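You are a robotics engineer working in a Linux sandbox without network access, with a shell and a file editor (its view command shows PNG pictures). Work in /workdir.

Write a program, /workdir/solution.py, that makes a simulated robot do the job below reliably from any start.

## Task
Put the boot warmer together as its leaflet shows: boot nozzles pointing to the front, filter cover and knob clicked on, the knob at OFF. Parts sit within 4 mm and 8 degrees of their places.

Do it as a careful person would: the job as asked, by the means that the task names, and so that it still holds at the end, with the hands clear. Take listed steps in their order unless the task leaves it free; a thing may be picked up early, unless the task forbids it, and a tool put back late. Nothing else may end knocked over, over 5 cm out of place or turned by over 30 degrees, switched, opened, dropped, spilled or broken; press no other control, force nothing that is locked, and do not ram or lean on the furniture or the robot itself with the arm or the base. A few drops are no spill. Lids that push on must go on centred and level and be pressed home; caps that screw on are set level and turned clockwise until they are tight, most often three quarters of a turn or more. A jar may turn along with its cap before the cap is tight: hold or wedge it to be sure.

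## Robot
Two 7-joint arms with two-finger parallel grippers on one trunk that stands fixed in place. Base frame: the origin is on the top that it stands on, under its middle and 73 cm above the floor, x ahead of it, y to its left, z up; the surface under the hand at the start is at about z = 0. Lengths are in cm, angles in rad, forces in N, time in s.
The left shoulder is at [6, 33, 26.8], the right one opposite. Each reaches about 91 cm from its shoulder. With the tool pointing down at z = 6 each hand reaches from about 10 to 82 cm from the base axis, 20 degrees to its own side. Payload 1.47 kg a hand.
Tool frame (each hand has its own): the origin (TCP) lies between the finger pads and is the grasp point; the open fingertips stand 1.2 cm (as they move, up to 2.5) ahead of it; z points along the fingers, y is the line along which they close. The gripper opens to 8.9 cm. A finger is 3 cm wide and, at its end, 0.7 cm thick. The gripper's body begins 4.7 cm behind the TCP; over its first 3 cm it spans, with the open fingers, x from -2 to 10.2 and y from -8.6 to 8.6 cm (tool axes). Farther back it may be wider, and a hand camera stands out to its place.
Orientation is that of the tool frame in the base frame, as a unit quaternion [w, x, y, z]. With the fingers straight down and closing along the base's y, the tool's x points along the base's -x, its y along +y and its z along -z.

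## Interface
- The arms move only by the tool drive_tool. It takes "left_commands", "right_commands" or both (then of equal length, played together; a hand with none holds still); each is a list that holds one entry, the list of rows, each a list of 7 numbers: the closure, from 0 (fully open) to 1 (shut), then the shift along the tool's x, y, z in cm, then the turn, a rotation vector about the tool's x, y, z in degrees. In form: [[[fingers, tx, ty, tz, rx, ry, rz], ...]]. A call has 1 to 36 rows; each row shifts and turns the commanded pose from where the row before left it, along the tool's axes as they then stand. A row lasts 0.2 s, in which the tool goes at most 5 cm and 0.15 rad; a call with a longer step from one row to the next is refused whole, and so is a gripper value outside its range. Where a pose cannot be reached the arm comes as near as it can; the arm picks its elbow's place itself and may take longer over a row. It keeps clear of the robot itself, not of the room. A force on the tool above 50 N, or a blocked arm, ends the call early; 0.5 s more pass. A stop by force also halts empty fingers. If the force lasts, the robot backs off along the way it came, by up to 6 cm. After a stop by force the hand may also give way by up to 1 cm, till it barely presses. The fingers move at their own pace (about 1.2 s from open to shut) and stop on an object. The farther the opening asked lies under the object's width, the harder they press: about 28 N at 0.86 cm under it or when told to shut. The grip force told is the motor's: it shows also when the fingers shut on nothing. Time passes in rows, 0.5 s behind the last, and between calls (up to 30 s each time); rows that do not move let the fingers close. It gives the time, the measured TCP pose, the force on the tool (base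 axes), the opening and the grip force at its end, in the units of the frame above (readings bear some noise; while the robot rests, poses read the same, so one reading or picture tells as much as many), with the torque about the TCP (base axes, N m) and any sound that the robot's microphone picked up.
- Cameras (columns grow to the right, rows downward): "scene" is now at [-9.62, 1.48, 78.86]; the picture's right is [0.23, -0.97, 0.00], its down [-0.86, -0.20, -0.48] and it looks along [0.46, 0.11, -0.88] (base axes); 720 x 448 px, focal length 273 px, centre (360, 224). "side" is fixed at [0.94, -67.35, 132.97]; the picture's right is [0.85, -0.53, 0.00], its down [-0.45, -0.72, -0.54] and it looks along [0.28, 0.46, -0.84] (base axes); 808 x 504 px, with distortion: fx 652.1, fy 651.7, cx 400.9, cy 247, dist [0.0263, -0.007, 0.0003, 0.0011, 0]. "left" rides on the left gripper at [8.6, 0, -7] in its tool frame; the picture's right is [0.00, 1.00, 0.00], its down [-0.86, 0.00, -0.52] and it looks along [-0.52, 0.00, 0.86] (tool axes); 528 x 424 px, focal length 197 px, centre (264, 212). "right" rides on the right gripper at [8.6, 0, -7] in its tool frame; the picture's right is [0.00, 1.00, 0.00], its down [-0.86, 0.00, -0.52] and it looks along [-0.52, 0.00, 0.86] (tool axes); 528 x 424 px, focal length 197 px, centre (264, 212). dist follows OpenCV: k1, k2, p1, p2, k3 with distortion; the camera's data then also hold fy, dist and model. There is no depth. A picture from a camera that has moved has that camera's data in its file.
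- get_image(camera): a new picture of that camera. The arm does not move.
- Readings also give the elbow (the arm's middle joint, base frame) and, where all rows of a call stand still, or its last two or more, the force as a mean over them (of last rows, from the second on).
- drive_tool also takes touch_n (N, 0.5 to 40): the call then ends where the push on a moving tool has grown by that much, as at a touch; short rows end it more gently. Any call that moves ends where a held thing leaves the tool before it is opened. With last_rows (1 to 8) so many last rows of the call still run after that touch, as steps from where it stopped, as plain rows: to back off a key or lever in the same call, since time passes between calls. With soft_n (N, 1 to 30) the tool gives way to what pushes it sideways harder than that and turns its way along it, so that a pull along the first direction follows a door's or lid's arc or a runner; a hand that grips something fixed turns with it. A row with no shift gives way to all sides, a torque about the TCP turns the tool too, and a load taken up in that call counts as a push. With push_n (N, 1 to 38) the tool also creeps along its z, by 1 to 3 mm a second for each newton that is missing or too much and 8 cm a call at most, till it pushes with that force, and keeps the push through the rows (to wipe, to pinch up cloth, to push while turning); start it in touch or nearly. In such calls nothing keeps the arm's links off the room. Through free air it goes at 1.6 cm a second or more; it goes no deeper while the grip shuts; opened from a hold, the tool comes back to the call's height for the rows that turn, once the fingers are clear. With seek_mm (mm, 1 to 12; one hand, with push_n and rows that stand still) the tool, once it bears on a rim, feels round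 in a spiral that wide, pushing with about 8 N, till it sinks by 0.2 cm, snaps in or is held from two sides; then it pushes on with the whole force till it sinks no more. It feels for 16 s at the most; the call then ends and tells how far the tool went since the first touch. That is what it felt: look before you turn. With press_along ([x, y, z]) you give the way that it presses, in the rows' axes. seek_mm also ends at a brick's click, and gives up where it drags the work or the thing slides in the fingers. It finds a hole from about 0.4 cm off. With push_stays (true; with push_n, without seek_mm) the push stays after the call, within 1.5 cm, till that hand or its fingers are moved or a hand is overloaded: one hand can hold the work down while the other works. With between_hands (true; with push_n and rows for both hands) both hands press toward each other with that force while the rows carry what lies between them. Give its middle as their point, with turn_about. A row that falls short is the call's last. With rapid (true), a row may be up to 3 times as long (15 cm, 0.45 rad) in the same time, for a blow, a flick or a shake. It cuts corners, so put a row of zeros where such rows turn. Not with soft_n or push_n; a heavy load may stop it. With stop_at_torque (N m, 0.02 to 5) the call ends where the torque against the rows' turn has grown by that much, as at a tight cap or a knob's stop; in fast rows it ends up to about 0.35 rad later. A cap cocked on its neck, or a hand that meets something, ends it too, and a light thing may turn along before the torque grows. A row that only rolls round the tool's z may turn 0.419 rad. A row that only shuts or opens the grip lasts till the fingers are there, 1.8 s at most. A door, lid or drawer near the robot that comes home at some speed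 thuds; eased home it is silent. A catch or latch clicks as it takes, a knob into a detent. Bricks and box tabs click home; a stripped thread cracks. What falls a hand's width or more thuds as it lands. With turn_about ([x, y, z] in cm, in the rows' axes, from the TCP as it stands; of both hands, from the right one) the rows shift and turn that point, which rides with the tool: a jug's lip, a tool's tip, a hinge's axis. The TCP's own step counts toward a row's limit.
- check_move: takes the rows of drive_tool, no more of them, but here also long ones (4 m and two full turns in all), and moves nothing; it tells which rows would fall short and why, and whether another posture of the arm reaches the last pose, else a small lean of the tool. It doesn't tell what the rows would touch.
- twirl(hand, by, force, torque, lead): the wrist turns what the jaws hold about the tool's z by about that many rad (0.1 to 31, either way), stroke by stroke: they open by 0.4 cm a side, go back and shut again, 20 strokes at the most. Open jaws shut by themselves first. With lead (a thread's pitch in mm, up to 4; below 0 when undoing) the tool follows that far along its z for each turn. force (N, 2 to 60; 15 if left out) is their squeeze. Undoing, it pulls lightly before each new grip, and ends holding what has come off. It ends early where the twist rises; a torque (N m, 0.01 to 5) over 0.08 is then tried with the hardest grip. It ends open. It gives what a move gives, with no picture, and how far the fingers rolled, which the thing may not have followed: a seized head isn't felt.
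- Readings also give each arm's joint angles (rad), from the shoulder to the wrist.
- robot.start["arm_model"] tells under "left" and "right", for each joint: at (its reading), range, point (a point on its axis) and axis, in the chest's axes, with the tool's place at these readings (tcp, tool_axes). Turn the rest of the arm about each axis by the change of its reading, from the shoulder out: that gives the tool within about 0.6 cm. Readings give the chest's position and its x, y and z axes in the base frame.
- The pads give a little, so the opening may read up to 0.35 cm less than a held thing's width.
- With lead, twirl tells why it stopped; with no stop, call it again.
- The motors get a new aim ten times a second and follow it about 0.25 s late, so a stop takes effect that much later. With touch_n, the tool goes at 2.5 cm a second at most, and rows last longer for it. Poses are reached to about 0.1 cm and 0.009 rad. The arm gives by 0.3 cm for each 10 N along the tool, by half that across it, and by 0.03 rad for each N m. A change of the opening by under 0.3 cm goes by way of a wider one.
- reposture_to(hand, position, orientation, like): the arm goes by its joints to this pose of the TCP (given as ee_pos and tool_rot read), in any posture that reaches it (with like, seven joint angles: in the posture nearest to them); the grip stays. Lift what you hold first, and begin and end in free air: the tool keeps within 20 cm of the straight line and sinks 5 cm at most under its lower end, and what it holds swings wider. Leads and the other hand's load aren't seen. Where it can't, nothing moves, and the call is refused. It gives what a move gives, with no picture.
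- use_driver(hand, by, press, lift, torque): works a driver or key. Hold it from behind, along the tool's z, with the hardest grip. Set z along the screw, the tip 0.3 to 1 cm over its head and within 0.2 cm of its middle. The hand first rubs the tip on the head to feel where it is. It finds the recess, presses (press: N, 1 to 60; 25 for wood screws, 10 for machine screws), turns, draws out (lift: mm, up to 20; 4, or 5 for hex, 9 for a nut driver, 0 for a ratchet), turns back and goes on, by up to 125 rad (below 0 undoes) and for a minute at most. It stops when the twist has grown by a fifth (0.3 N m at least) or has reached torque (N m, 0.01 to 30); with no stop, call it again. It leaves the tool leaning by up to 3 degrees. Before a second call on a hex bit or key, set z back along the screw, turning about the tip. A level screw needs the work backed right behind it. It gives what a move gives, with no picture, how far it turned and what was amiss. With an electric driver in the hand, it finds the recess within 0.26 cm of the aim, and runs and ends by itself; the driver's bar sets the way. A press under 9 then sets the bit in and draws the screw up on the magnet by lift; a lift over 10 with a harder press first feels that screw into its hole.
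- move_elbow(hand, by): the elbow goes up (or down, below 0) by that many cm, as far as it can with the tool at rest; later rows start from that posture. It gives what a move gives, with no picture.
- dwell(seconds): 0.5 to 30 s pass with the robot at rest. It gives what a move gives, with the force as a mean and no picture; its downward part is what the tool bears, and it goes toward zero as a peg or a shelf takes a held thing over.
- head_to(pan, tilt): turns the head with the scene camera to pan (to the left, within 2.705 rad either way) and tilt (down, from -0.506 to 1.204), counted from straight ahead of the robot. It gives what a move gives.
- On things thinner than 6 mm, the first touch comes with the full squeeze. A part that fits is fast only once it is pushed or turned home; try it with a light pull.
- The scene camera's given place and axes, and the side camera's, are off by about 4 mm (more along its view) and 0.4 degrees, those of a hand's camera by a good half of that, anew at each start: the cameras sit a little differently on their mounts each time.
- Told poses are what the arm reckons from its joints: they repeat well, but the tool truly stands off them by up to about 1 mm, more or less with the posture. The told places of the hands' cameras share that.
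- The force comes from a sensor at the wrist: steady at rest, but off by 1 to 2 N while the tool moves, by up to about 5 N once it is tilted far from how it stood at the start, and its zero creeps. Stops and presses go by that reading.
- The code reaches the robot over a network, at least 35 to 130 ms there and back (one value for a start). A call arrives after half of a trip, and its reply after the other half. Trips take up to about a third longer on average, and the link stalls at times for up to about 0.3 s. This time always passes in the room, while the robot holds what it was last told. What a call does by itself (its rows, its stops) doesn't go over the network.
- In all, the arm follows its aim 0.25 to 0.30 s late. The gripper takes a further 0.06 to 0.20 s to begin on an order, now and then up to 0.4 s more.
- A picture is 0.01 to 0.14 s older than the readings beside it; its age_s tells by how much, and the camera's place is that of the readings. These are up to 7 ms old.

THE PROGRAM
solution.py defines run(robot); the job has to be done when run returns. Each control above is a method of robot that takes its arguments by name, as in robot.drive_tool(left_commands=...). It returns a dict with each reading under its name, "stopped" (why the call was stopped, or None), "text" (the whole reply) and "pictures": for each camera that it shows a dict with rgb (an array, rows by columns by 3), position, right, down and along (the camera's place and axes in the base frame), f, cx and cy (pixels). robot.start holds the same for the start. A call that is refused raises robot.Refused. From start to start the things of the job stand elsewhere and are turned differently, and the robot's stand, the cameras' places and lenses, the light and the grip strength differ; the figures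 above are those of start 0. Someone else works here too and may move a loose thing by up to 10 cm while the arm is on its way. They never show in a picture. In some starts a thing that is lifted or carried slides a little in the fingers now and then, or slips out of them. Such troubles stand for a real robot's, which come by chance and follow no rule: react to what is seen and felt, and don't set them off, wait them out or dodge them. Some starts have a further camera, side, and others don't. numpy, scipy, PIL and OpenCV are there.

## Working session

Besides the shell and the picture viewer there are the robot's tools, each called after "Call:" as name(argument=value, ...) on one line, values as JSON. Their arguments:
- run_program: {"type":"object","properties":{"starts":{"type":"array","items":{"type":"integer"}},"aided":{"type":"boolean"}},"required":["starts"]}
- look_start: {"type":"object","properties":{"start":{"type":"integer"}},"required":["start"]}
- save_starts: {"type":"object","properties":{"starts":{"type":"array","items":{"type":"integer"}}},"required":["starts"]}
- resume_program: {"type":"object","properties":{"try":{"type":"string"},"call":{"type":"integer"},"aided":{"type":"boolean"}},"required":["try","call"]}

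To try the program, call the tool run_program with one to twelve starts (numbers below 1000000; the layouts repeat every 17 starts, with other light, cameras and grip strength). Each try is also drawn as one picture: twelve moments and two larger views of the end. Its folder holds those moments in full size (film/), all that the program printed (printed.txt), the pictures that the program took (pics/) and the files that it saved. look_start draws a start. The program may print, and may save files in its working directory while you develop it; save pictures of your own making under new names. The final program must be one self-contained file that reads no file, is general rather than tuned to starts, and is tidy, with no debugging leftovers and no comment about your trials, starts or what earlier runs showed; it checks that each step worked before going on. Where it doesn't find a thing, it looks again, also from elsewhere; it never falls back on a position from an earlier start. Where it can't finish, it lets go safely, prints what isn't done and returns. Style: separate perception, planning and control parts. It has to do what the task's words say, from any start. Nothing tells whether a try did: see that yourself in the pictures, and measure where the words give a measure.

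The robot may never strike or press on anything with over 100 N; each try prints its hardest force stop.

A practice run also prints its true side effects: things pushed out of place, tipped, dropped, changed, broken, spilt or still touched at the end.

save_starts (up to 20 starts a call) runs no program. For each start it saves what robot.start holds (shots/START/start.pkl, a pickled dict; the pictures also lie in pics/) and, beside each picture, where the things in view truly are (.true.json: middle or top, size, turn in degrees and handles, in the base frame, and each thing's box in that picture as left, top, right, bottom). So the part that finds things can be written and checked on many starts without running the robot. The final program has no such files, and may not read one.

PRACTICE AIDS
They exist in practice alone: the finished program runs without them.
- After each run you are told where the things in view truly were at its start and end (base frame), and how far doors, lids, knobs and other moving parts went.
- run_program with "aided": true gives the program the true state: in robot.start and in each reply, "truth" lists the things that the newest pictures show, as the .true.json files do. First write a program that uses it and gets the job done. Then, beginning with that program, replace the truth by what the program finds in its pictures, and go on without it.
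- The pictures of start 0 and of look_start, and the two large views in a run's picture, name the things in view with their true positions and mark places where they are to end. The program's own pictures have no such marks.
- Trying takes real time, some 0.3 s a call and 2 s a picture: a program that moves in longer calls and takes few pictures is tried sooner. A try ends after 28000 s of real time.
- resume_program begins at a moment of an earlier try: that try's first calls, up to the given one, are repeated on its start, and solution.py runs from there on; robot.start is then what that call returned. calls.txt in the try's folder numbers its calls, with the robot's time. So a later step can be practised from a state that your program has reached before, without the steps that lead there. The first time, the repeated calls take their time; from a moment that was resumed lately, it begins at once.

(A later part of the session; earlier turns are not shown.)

```bash
cd /workdir; cat src/s50_task.py
```

```text
# ======================================================================================
# The job
# ======================================================================================

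# Until the room has been seen, the hands keep above this.
UNSEEN = COLUMNS + MAST + Boxes.spanning((5, 100, -120, 120, -5, 13), (58, 100, -120, 120, 0, 28))
TRIES = 12  # looks, transfers and setbacks allowed for one place


class Job:
    """Looks, plans and acts, one part after the other. One hand is busy at a time while the other is parked."""

    def __init__(self, robot):
        self.hands = {side: Hand(robot, side) for side in HANDS}
        self.cameras = {side: Camera() for side in HANDS}
        self.planner = Planner({side: hand.arm for side, hand in self.hands.items()})
        self.busy, self.scene = "right", None
        self.held = None  # the transfer whose part is in the hand
        self.way_back = None  # where the hand came from, while its fingers are at a part

    @property
    def hand(self):
        return self.hands[self.busy]

    @property
    def idle(self):
        return other_side(self.busy)

    @property
    def open_places(self):
        return [place for place in PLACES if not self.scene or place not in self.scene.fitted]

    # ---- Moving ----

    def arm_boxes(self, side):
        hand = self.hands[side]
        return hand.arm.boxes(hand.joints) + hand_boxes(hand.gap).at(hand.pose)

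    def load(self, side):
        """What a hand holds, in its own frame."""
        return self.held.load if self.held and self.held.side == side else Boxes()

    def go(self, target, near=None):
        """Takes the busy hand to a pose, in a posture near the given one or else in the easiest."""
        hand, scene = self.hand, self.scene
        q, reached = hand.arm.solve(target[None]) if near is None else hand.arm.follow(target[None], near)
        usable = np.isfinite(reached[0]) if near is None else reached[0]
        obstacles = scene.ground + scene.wall + scene.solids() if scene else UNSEEN
        other_arm = self.arm_boxes(self.idle) + self.load(self.idle).at(self.hands[self.idle].pose)
        mover = Mover(hand.arm, obstacles, other_arm, hand.gap, self.load(self.busy))
        legs = mover.any_route(hand.joints, self.planner.parked[self.busy], q[0]) if usable else None
        if legs is None:
            raise NoWay(f"the {self.busy} hand finds no way")
        hand.travel(legs, target)

    def park(self):
        if separation(self.hand.pose, PARKING[self.busy])[0] > 2:
            self.go(PARKING[self.busy])

    def switch_to(self, side):
        if side != self.busy:
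            self.park()
            self.busy = side

    @contextlib.contextmanager
    def other_hand(self):
        """Lets the idle hand act while the busy one stays where it is."""
        self.busy = self.idle
        try:
            yield
        finally:
            self.busy = self.idle

    # ---- Looking ----

    def view(self):
        hand = self.hand
        own = hand.arm.boxes(hand.joints)[5:] + hand_boxes(hand.gap)[:12].grown(0.1).at(hand.pose)
        return View(hand.picture(), self.cameras[self.busy], hand.pose, own + self.arm_boxes(self.idle))

    def side_views(self, transfer):
        """A picture of the hovering part by the other hand, if that can get there."""
        poses, views = self.planner.side_viewpoints(self.scene, transfer, self.arm_boxes(self.busy)), []
        with self.other_hand():
            for T in poses:
                with contextlib.suppress(NoWay):
                    self.go(T)
                    views.append(self.view())
                    break
            self.park()
        return views

    def views_from(self, side, poses):
        """Pictures from those of the poses that the hand gets to."""
        self.switch_to(side)
        views = []
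        for T in poses:
            with contextlib.suppress(NoWay):
                self.go(T)
                views.append(self.view())
        return views

    def views_around(self, point, count=3):
        sides = [self.busy] if self.held else [self.busy, self.idle]
        tour = self.planner.viewpoints(self.scene, point, sides, self.load(self.busy), count)
        return self.views_from(*tour) or [self.view()]

    def near_views(self, side, offset=0.0):
        sign = 1 if side == "left" else -1
        targets = [np.array([25, sign * (y + offset), 0]) for y in (54, 32, 10)]
        return self.views_from(side, [viewpoint(target, 44, 0, 76, 18) for target in targets])

    def far_views(self, side, base, offset=0.0):
        sign = 1 if side == "left" else -1
        targets = [np.array([52, base[1, 3] + sign * (y + offset), 0]) for y in (10, 30, 50)]
        return self.views_from(side, [viewpoint(target, 43, 0, 77, 19) for target in targets])

    def base_views(self, side, base):
        sign = 1 if side == "left" else -1
        top = apply(base, BASE_TOP * Z)
        return self.views_from(side, [viewpoint(top, 27, sign * azimuth, 70) for azimuth in (-130, -50, 20, 90)])

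    def survey(self):
        """Finds the base, sets the cameras by it, and maps the table."""
        for offset in (0, 8, -8):
            views = []
            for side in HANDS:
                views += self.near_views(side, offset)
                learn_table_colour(self.cameras[side], views)
            base = find_base(views)
            if base.quality > SURE:
                break
        else:
            raise Stuck("the base isn't found")
        far, bases = [], []
        for side in HANDS[::-1]:
            close = self.base_views(side, base.pose)
            bases.append(calibrate(self.cameras[side], close, base.pose))
            if bases[-1].quality < 1.4 * SURE:
                raise Setback(f"the {side} camera's views don't agree on the base")
            far += self.far_views(side, base.pose)
            views += close
        views += far
        if separation(bases[0].pose, bases[1].pose)[0] > 0.6:
            raise Setback("the cameras don't agree on the base")
        base = between(bases[0].pose, bases[1].pose, 0.5)
        board = find_board(views, base).pose
        self.scene = Scene(base, board, find_leaflet(far, board)[0], find_table(views, board))
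        self.scene.clutter = find_clutter(views, self.scene)
        self.search(views, *self.whole_table())
        self.scene.clutter = Boxes()
        self.scene.clutter = find_clutter(views, self.scene)

    def whole_table(self):
        x, y, _ = self.scene.base[:3, 3]
        return (x - 32, y - 70, 0.3), (x + 40, y + 66, 13)

    def search(self, views, low, high):
        for thorough in (False, False, True):
            wanted = self.scene.unaccounted()
            if wanted and views:
                find_parts(views, self.scene, wanted, low, (*high[:2], high[2] + 7 * thorough), thorough)

    def search_table(self, offset):
        views = [view for side in (self.busy, self.idle)
                 for view in self.near_views(side, offset) + self.far_views(side, self.scene.base, offset)]
        self.recheck(views, missing_from(views, self.scene, self.scene.loose))
        self.search(views, *self.whole_table())

    def recheck(self, views, things):
        """Measures loose things anew, and forgets those that are gone."""
        for thing in things:
            found = polish(thing.kind, thing.pose, views, self.scene, thing)
            thing.pose, thing.inspected = found.pose, True
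            if found.quality < SURE:
                self.scene.loose.remove(thing)

    def inspect(self, point):
        """Looks at a spot from several sides and brings the scene up to date there."""
        views = self.views_around(point)
        self.track_base(views)
        near = [thing for thing in self.scene.loose if np.linalg.norm((thing.middle - point)[:2]) < 16]
        self.recheck(views, [thing for thing in near if in_sight(thing, views, self.scene.solids(thing))])
        self.search(views, (*point[:2] - 22, 0.3), (*point[:2] + 22, 13))

    def track_base(self, views, load=Boxes()):
        """Follows the base if the views show enough of it, and looks for it anew if it isn't where it was."""
        found = follow_base(views, self.scene, load)
        if found.points < 150:
            return
        if found.quality < SURE:
            views = self.views_around(apply(self.scene.base, (BASE_TOP + 4) * Z))
            found = follow_base(views, self.scene)
        if found.quality < SURE:
            found = follow_base(views, replace(self.scene, base=find_base(views).pose))
        if found.quality < SURE:
            raise Setback("the base isn't where it was", self.scene.base[:3, 3])
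        self.scene.base = found.pose

    def confirm(self, thing, views):
        """Brings a thing's pose up to date, unless it has been moved."""
        T = confirmed(thing, views, self.scene)
        if T is None:
            raise Setback(f"the {thing.kind.name} isn't as it was", thing.middle)
        thing.pose = T

    def misfit(self, place, views):
        """How far a fitted part is from its place, as a share of what is allowed, or None if it is hidden."""
        scene, blockers = self.scene, self.scene.assembly(place).grown(-0.05)
        found = fit_standing(place.kind, scene.base @ scene.fitted[place], views, blockers)
        if found.points < 25:
            return None
        if found.quality < FAIR or other_way_round(place.kind, found.pose, views, blockers) is not None:
            return np.inf
        seen, shape = inverse(scene.base) @ found.pose, place.kind.shape
        target = place.nearest_turn(place.pose, seen)
        distance, angle = separation(target, seen, shape.middle)
        at_corners = np.linalg.norm(apply(seen, shape.vertices) - apply(target, shape.vertices), axis=1).max()
        return max(distance / 0.4, angle / 8, at_corners / 0.7)

    def verify(self, place, misfit):
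        """Takes a closer look at a part that may not be in its place."""
        if misfit is None or misfit > 0.55:
            middle = apply(self.scene.base @ place.pose, place.kind.shape.middle)
            views = self.views_around(middle)
            self.track_base(views)
            if (self.misfit(place, views) or 0) > (0.65 if place.kind is KNOB else 0.9):
                self.scene.unfit(place)
                raise Setback(f"the {place.name} isn't in its place", middle)

    def look_over(self):
        """Checks the finished warmer. A tube is right if what it carries is."""
        views = self.views_around(apply(self.scene.base, 14 * Z), 4)
        self.track_base(views)
        for place in PLACES:
            if not any(other.below is place for other in PLACES):
                self.verify(place, self.misfit(place, views) or 0)

    # ---- Handling ----

    def reach_for(self, transfer):
        """Brings the fingertips just short of a part, checking on the way that things lie as they did."""
        self.switch_to(transfer.side)
        hand, thing, scene = self.hand, transfer.thing, self.scene
        hand.open_to(0 if transfer.drags else opening_for(transfer.width))
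        self.go(transfer.pick @ shift(z=-STAND_OFF), transfer.at_pick)
        first = self.view()
        self.confirm(thing, [first])
        neighbours = [t for t in scene.loose if t is not thing and np.linalg.norm(t.middle - thing.middle) < 20]
        moved = missing_from([first], scene, neighbours)
        if moved:
            raise Setback(f"the {moved[0].kind.name} isn't as it was", moved[0].middle)
        self.way_back = hand.pose
        if hand.slide(transfer.pick @ shift(z=-transfer.clear_of_part)):
            raise Setback(f"something is in the way of the {thing.kind.name}", thing.middle)
        last = self.view()
        found = fit_loose(thing.kind, thing.pose, [last], scene, thing)
        if found.points > 20 and found.quality < LIKELY:
            raise Setback(f"the {thing.kind.name} isn't as it was", thing.middle)
        self.confirm(thing, [first, last])

    def pick(self, transfer):
        self.reach_for(transfer)
        hand, thing = self.hand, transfer.thing
        hand.slide(transfer.pick @ shift(z=-transfer.clear_of_part), transfer.pick, stride=0.4, touch_n=6)
        if separation(hand.pose, transfer.pick)[0] > 0.4:
            raise Setback(f"the fingers met something by the {thing.kind.name}", thing.middle)
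        hand.grip()
        if not hand.holds(transfer.width):
            raise Setback(f"the grip on the {thing.kind.name} failed", thing.middle)
        self.scene.loose.remove(thing)
        self.held, self.way_back = transfer, None
        if hand.slide(shift(z=LIFT) @ transfer.pick, stride=1.5) or transfer.backs_out and hand.slide(transfer.lifted):
            raise Setback(f"the {thing.kind.name} didn't come up", thing.middle)

    def drag(self, transfer):
        self.reach_for(transfer)
        hand, thing = self.hand, transfer.thing
        offset = transfer.goal[:3, 3] - thing.pose[:3, 3]
        hand.slide(shift(z=1.0) @ transfer.pick, stride=1.0)
        if not hand.lower(shift(z=-1.2) @ transfer.pick, 2):
            raise Setback(f"the fingers missed the {thing.kind.name}", thing.middle)
        hand.drag(shift(*offset[:2]) @ hand.pose)
        hand.slide(hand.pose @ shift(z=-STAND_OFF), stride=2.0)
        thing.pose, self.way_back = transfer.goal, None
        self.inspect(thing.middle)

    def goal_seen(self, transfer, views, load):
        """Where the part has to go, by what the views show of the base or the tube that takes it."""
        scene, place = self.scene, transfer.place
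        self.track_base(views, load)
        goal = scene.base @ place.pose
        if place.below:
            tube = place.below.kind
            blockers = scene.assembly(place.below) + load
            found = fit_standing(tube, scene.base @ scene.fitted[place.below], views, blockers)
            if found.quality > FAIR:
                mouth = apply(found.pose, tube.shape.vertices[:, 2].max() * Z)
                goal = shift(*mouth[:2], goal[2, 3]) @ turn(Z, heading(tube.nearest_twin(found.pose, goal)[:3, 0]))
        return place.nearest_turn(goal, transfer.goal)

    def check_hold(self):
        if not self.hand.holds(self.held.width):
            raise Setback(f"the {self.held.thing.kind.name} slipped out")

    def measure(self, transfer, views):
        """Brings a transfer up to date: how the part lies in the fingers, and where it has to go.

        Gives whether the part may be the wrong way round.
        """
        self.check_hold()
        kind, tool, blockers = transfer.thing.kind, views[0].tool, self.scene.solids()
        found = fit_held(kind, tool @ inverse(transfer.grasp), views, blockers)
        other = other_way_round(kind, found.pose, views, blockers)
        if other is not None and len(views) > 1:
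            transfer.thing.pose, transfer.grasp = transfer.pick @ inverse(tool) @ other, inverse(other) @ tool
            raise Setback(f"the {kind.name} is the wrong way round in the fingers")
        if found.quality > FAIR:
            transfer.grasp = inverse(found.pose) @ tool
        if transfer.place:
            transfer.goal = self.goal_seen(transfer, views, transfer.load.at(tool))
        return other is not None

    def aim(self, transfer, in_doubt=False):
        """Brings the part over its goal. The other hand looks too if the hand's own camera may be misled."""
        planned = transfer.grasp
        for _ in range(4):
            self.go(transfer.hover, transfer.at_goal)
            in_doubt |= self.measure(transfer, [self.view()])
            distance, angle = separation(self.hand.pose, transfer.hover)
            if distance < 0.4 and angle < 3:
                break
        slanted = transfer.release[2, 2] > -0.8
        if in_doubt or slanted or separation(planned, transfer.grasp)[1] > 4:
            self.go(transfer.hover, transfer.at_goal)
            self.measure(transfer, [self.view(), *self.side_views(transfer)])
        if self.hand.is_off(transfer.hover, 0.6):
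            self.go(transfer.hover, transfer.at_goal)

    def insert(self, transfer):
        """Lowers the part into its place and pushes it home.

        Gives the height by which it seems to fall short, or None if it didn't go in and has been lifted again.
        """
        hand, place, home = self.hand, transfer.place, transfer.release
        catches = hand.catches

        def height():
            self.check_hold()
            return 0 if hand.catches > catches else hand.pose[2, 3] - home[2, 3]

        hand.slide(shift(z=place.slide + 0.7) @ home, stride=0.5, touch_n=5)
        hand.lower(shift(z=-0.6) @ home, 5)
        self.check_hold()
        hand.lower(shift(z=-0.9) @ home, 10)
        if height() > place.rim:
            hand.seek()
            if height() < place.slide - 0.5:
                hand.lower(shift(z=-0.9) @ home, 10)
        unclicked = place.clicks and hand.catches == catches
        if (unclicked or height() > 0.2) and height() < max(place.rim, 0.6):
            hand.lower(shift(z=-1.2) @ home, 18)
            if place.clicks and hand.catches == catches and hand.resists_pull():
                hand.catches += 1
                hand.lower(shift(z=-0.9) @ home, 10)
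        if hand.catches > catches if place.clicks else height() < min(place.rim, 0.9):
            return height()
        hand.slide(shift(z=HOVER + place.slide - height()) @ hand.pose, stride=1.5)
        return None

    def release(self):
        """Opens the fingers and draws them back."""
        hand = self.hand
        hand.open_to(opening_for(self.held.width))
        self.held = None
        hand.slide(hand.pose @ shift(z=-STAND_OFF), stride=2.0)

    def set_down(self, transfer):
        self.aim(transfer)
        self.hand.slide(shift(z=0.8) @ transfer.release, stride=0.5, touch_n=4)
        self.hand.lower(shift(z=-0.8) @ transfer.release, 3)
        self.release()
        thing = Thing(transfer.thing.kind, transfer.goal)
        self.scene.loose.append(thing)
        self.confirm(thing, [self.view()])

    def fit(self, transfer):
        place, scene = transfer.place, self.scene
        for attempt in range(3):
            self.aim(transfer, in_doubt=attempt > 0)
            shortfall = self.insert(transfer)
            if shortfall is not None:
                break
        else:
            raise Setback(f"the {place.name} doesn't go in", transfer.goal[:3, 3])
        self.release()
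        scene.fitted[place] = inverse(scene.base) @ transfer.goal
        views = [self.view()]
        self.track_base(views)
        felt_home = shortfall < 0.3 and place.kind is not TROUGH  # one end of the trough may still be on the rim
        self.verify(place, self.misfit(place, views) if felt_home else None)
        self.planner.mishaps.clear()

    def carry_out(self, transfer):
        """Does a transfer. If that fails other than by a slip, the planner is told where."""
        try:
            if transfer.drags:
                self.drag(transfer)
            elif transfer.place:
                self.pick(transfer)
                self.fit(transfer)
            else:
                self.pick(transfer)
                self.set_down(transfer)
        except Setback:
            if transfer.thing in self.scene.loose:
                self.planner.mishaps.append((transfer.side, transfer.pick))
            elif not self.held or self.hand.holds(transfer.width):
                self.planner.mishaps.append((transfer.side, transfer.release))
            raise

    def check_catches(self):
        """A catch that has been heard to pop has to be clicked in again."""
        clicked = [place for place in self.scene.fitted if place.clicks]
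        if sum(hand.catches for hand in self.hands.values()) < len(clicked):
            for place in clicked:
                self.scene.unfit(place)
            raise Setback("a catch has come undone", apply(self.scene.base, BASE_TOP * Z))

    def empty_hand(self):
        """Sets down what the hand holds, and gets the fingers clear."""
        hand, held = self.hand, self.held
        if held and hand.holds(held.width):
            self.held = self.planner.put_aside(self.scene, held, hand.joints) or held
            if self.held is held:
                raise Stuck(f"there is no room to set the {held.thing.kind.name} down")
            self.set_down(self.held)
        elif held or self.way_back is not None:
            if hand.closure == 1.0:
                hand.open_to(opening_for(hand.gap))
            clear = shift(z=LIFT) @ hand.pose if held else self.way_back
            self.held = self.way_back = None
            hand.slide(clear, stride=2.0)

    # ---- The steps ----

    def recover(self, setback):
        """Empties the hand, and looks at where the trouble was and at the tube that is to take the next part."""
        where = self.hand.pose[:3, 3] * [1, 1, 0] if setback.where is None else setback.where
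        if self.scene:
            with self.other_hand(), contextlib.suppress(NoWay):
                self.park()
            self.empty_hand()
            self.inspect(where)
            if self.scene.unaccounted():
                self.search_table(0)
            if self.open_places and self.open_places[0].below:
                self.verify(self.open_places[0].below, None)

    def advance(self, place, attempt):
        """Does the next thing toward filling a place."""
        things = [thing for thing in self.scene.loose if thing.kind is place.kind]
        if not things:
            self.search_table(6 * (attempt % 3 - 1))
            return
        transfer = self.planner.next_transfer(self.scene, place, self.busy)
        if transfer:
            things = [transfer.thing] if transfer.thing.pose[2, 2] < 0.998 else []
        doubtful = next((thing for thing in things if not thing.inspected), None)
        if doubtful:
            doubtful.inspected = True
            self.inspect(doubtful.middle)
        elif not transfer:
            raise Stuck(f"there is no way to take the {place.kind.name}")
        else:
            self.carry_out(transfer)
        self.check_catches()

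    def assemble(self):
        tries, setback = Counter(), None
        while True:
            due = self.open_places[0].name if self.open_places else "last look"
            tries[due] += 1
            if tries[due] > TRIES:
                raise Stuck(f"the {due} fails again and again")
            try:
                if setback:
                    print(f"Setback: {setback}.")
                    self.recover(setback)
                    setback = None
                if not self.scene:
                    self.survey()
                if not self.open_places:
                    return self.look_over()
                self.advance(self.open_places[0], tries[due])
            except Setback as trouble:
                setback = trouble
            except (ValueError, IndexError) as error:
                setback = Setback(f"the pictures gave nothing to work with ({error})")

    def withdraw(self):
        """Lets go of anything that is still held, on whatever lies under it at worst, and parks the hand."""
        for _ in range(2):
                self.empty_hand()
        with contextlib.suppress(Setback):
            if self.held:
                self.hand.slide(shift(z=-self.hand.pose[2, 3]) @ self.hand.pose, stride=0.5, touch_n=4)
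                self.release()
            self.park()
        with self.other_hand(), contextlib.suppress(Setback):
            self.park()


def run(robot):
    job = Job(robot)
    try:
        job.assemble()
        print("The boot warmer is put together.")
    except Exception as trouble:  # whatever stops the job, the hands still let go and withdraw
        undone = ", ".join(place.name for place in job.open_places) or "the last look"
        print(f"Stopped because {trouble}. Not done: {undone}.")
    job.withdraw()
```

```bash
cd /workdir; time OMP_NUM_THREADS=1 python /tmp/t7.py; cp -r src /tmp/src_024
```

```text
survey boot nozzle [37.9 41.   4.7] yaw 0 z [ 0. -0.  1.] 0.66
281 boot nozzle [38.  41.   4.7] yaw 0 z [-0. -0.  1.] 0.72
281,283 boot nozzle [38.  41.   4.7] yaw 0 z [-0. -0.  1.] 0.74
held boot nozzle [39.1 -3.2 32.1] yaw 0 z [-0.  0.  1.] 0.7 boot nozzle [39.3 -3.2 32. ] yaw -180 z [-0.01  0.    1.  ]
held boot nozzle [42.  -3.2 31.2] yaw -178 z [-0.17 -0.01  0.99] 0.4 False
survey drip trough [ 17.9 -37.2   1.2] yaw -3 z [-0. -0.  1.] 0.55
insp drip trough [ 17.9 -37.1   1.2] yaw -3 z [-0. -0.  1.] 0.55
pick1 drip trough [ 17.8 -37.6   1.2] yaw -3 z [-0.  0.  1.] 0.56
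pick drip trough [ 17.9 -37.1   1.2] yaw -3 z [-0.  0.  1.] 0.64
true glove tube [59.6 27.8  1.5] yaw 166 z [ 1.   -0.01 -0.  ] 0.55
  insp 0.23 glove tube [59.6 27.8  1.5] yaw 167 z [ 1.   -0.01 -0.  ] 0.55
  366 0.23 glove tube [59.3 27.9  1.5] yaw 166 z [ 1.   -0.01 -0.  ] 0.59
  pick 0.23 glove tube [59.4 27.9  1.5] yaw 173 z [ 1.   -0.01 -0.  ] 0.66
  insp 0.3 glove tube [59.6 27.8  1.5] yaw 163 z [ 1.   -0.01 -0.  ] 0.54
  366 0.3 glove tube [59.3 27.9  1.5] yaw 165 z [ 1.   -0.01 -0.  ] 0.59
  pick 0.3 glove tube [59.4 27.9  1.5] yaw 172 z [ 1.   -0.01 -0.  ] 0.66
  insp 0.45 glove tube [59.6 27.8  1.5] yaw 166 z [ 1.   -0.01 -0.  ] 0.55
  366 0.45 glove tube [59.3 27.9  1.5] yaw -91 z [ 1.   -0.01 -0.  ] 0.59
  pick 0.45 glove tube [59.4 27.9  1.5] yaw 173 z [ 1.   -0.01 -0.  ] 0.66
  insp 0.29 glove tube [59.6 27.8  1.5] yaw 164 z [ 1.   -0.01 -0.  ] 0.54
  366 0.29 glove tube [59.3 27.9  1.5] yaw 166 z [ 1.   -0.01 -0.  ] 0.59
  pick 0.29 glove tube [59.4 27.9  1.5] yaw 172 z [ 1.   -0.01 -0.  ] 0.66
held glove tube [ 35.4 -20.5  16. ] yaw 0 z [-0.02 -0.01  1.  ] 0.44 glove tube [ 35.3 -20.2  18.1] yaw 1 z [ 0.01 -0.03 -1.  ]
standing glove tube [ 35.4 -20.2  10.8] yaw 0 z [-0.  0.  1.] 0.39 glove tube [ 35.3 -20.1  13. ] yaw 1 z [ 0.   -0.03 -1.  ]
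real	1m54.430s
user	1m51.953s
sys	0m0.393s
```

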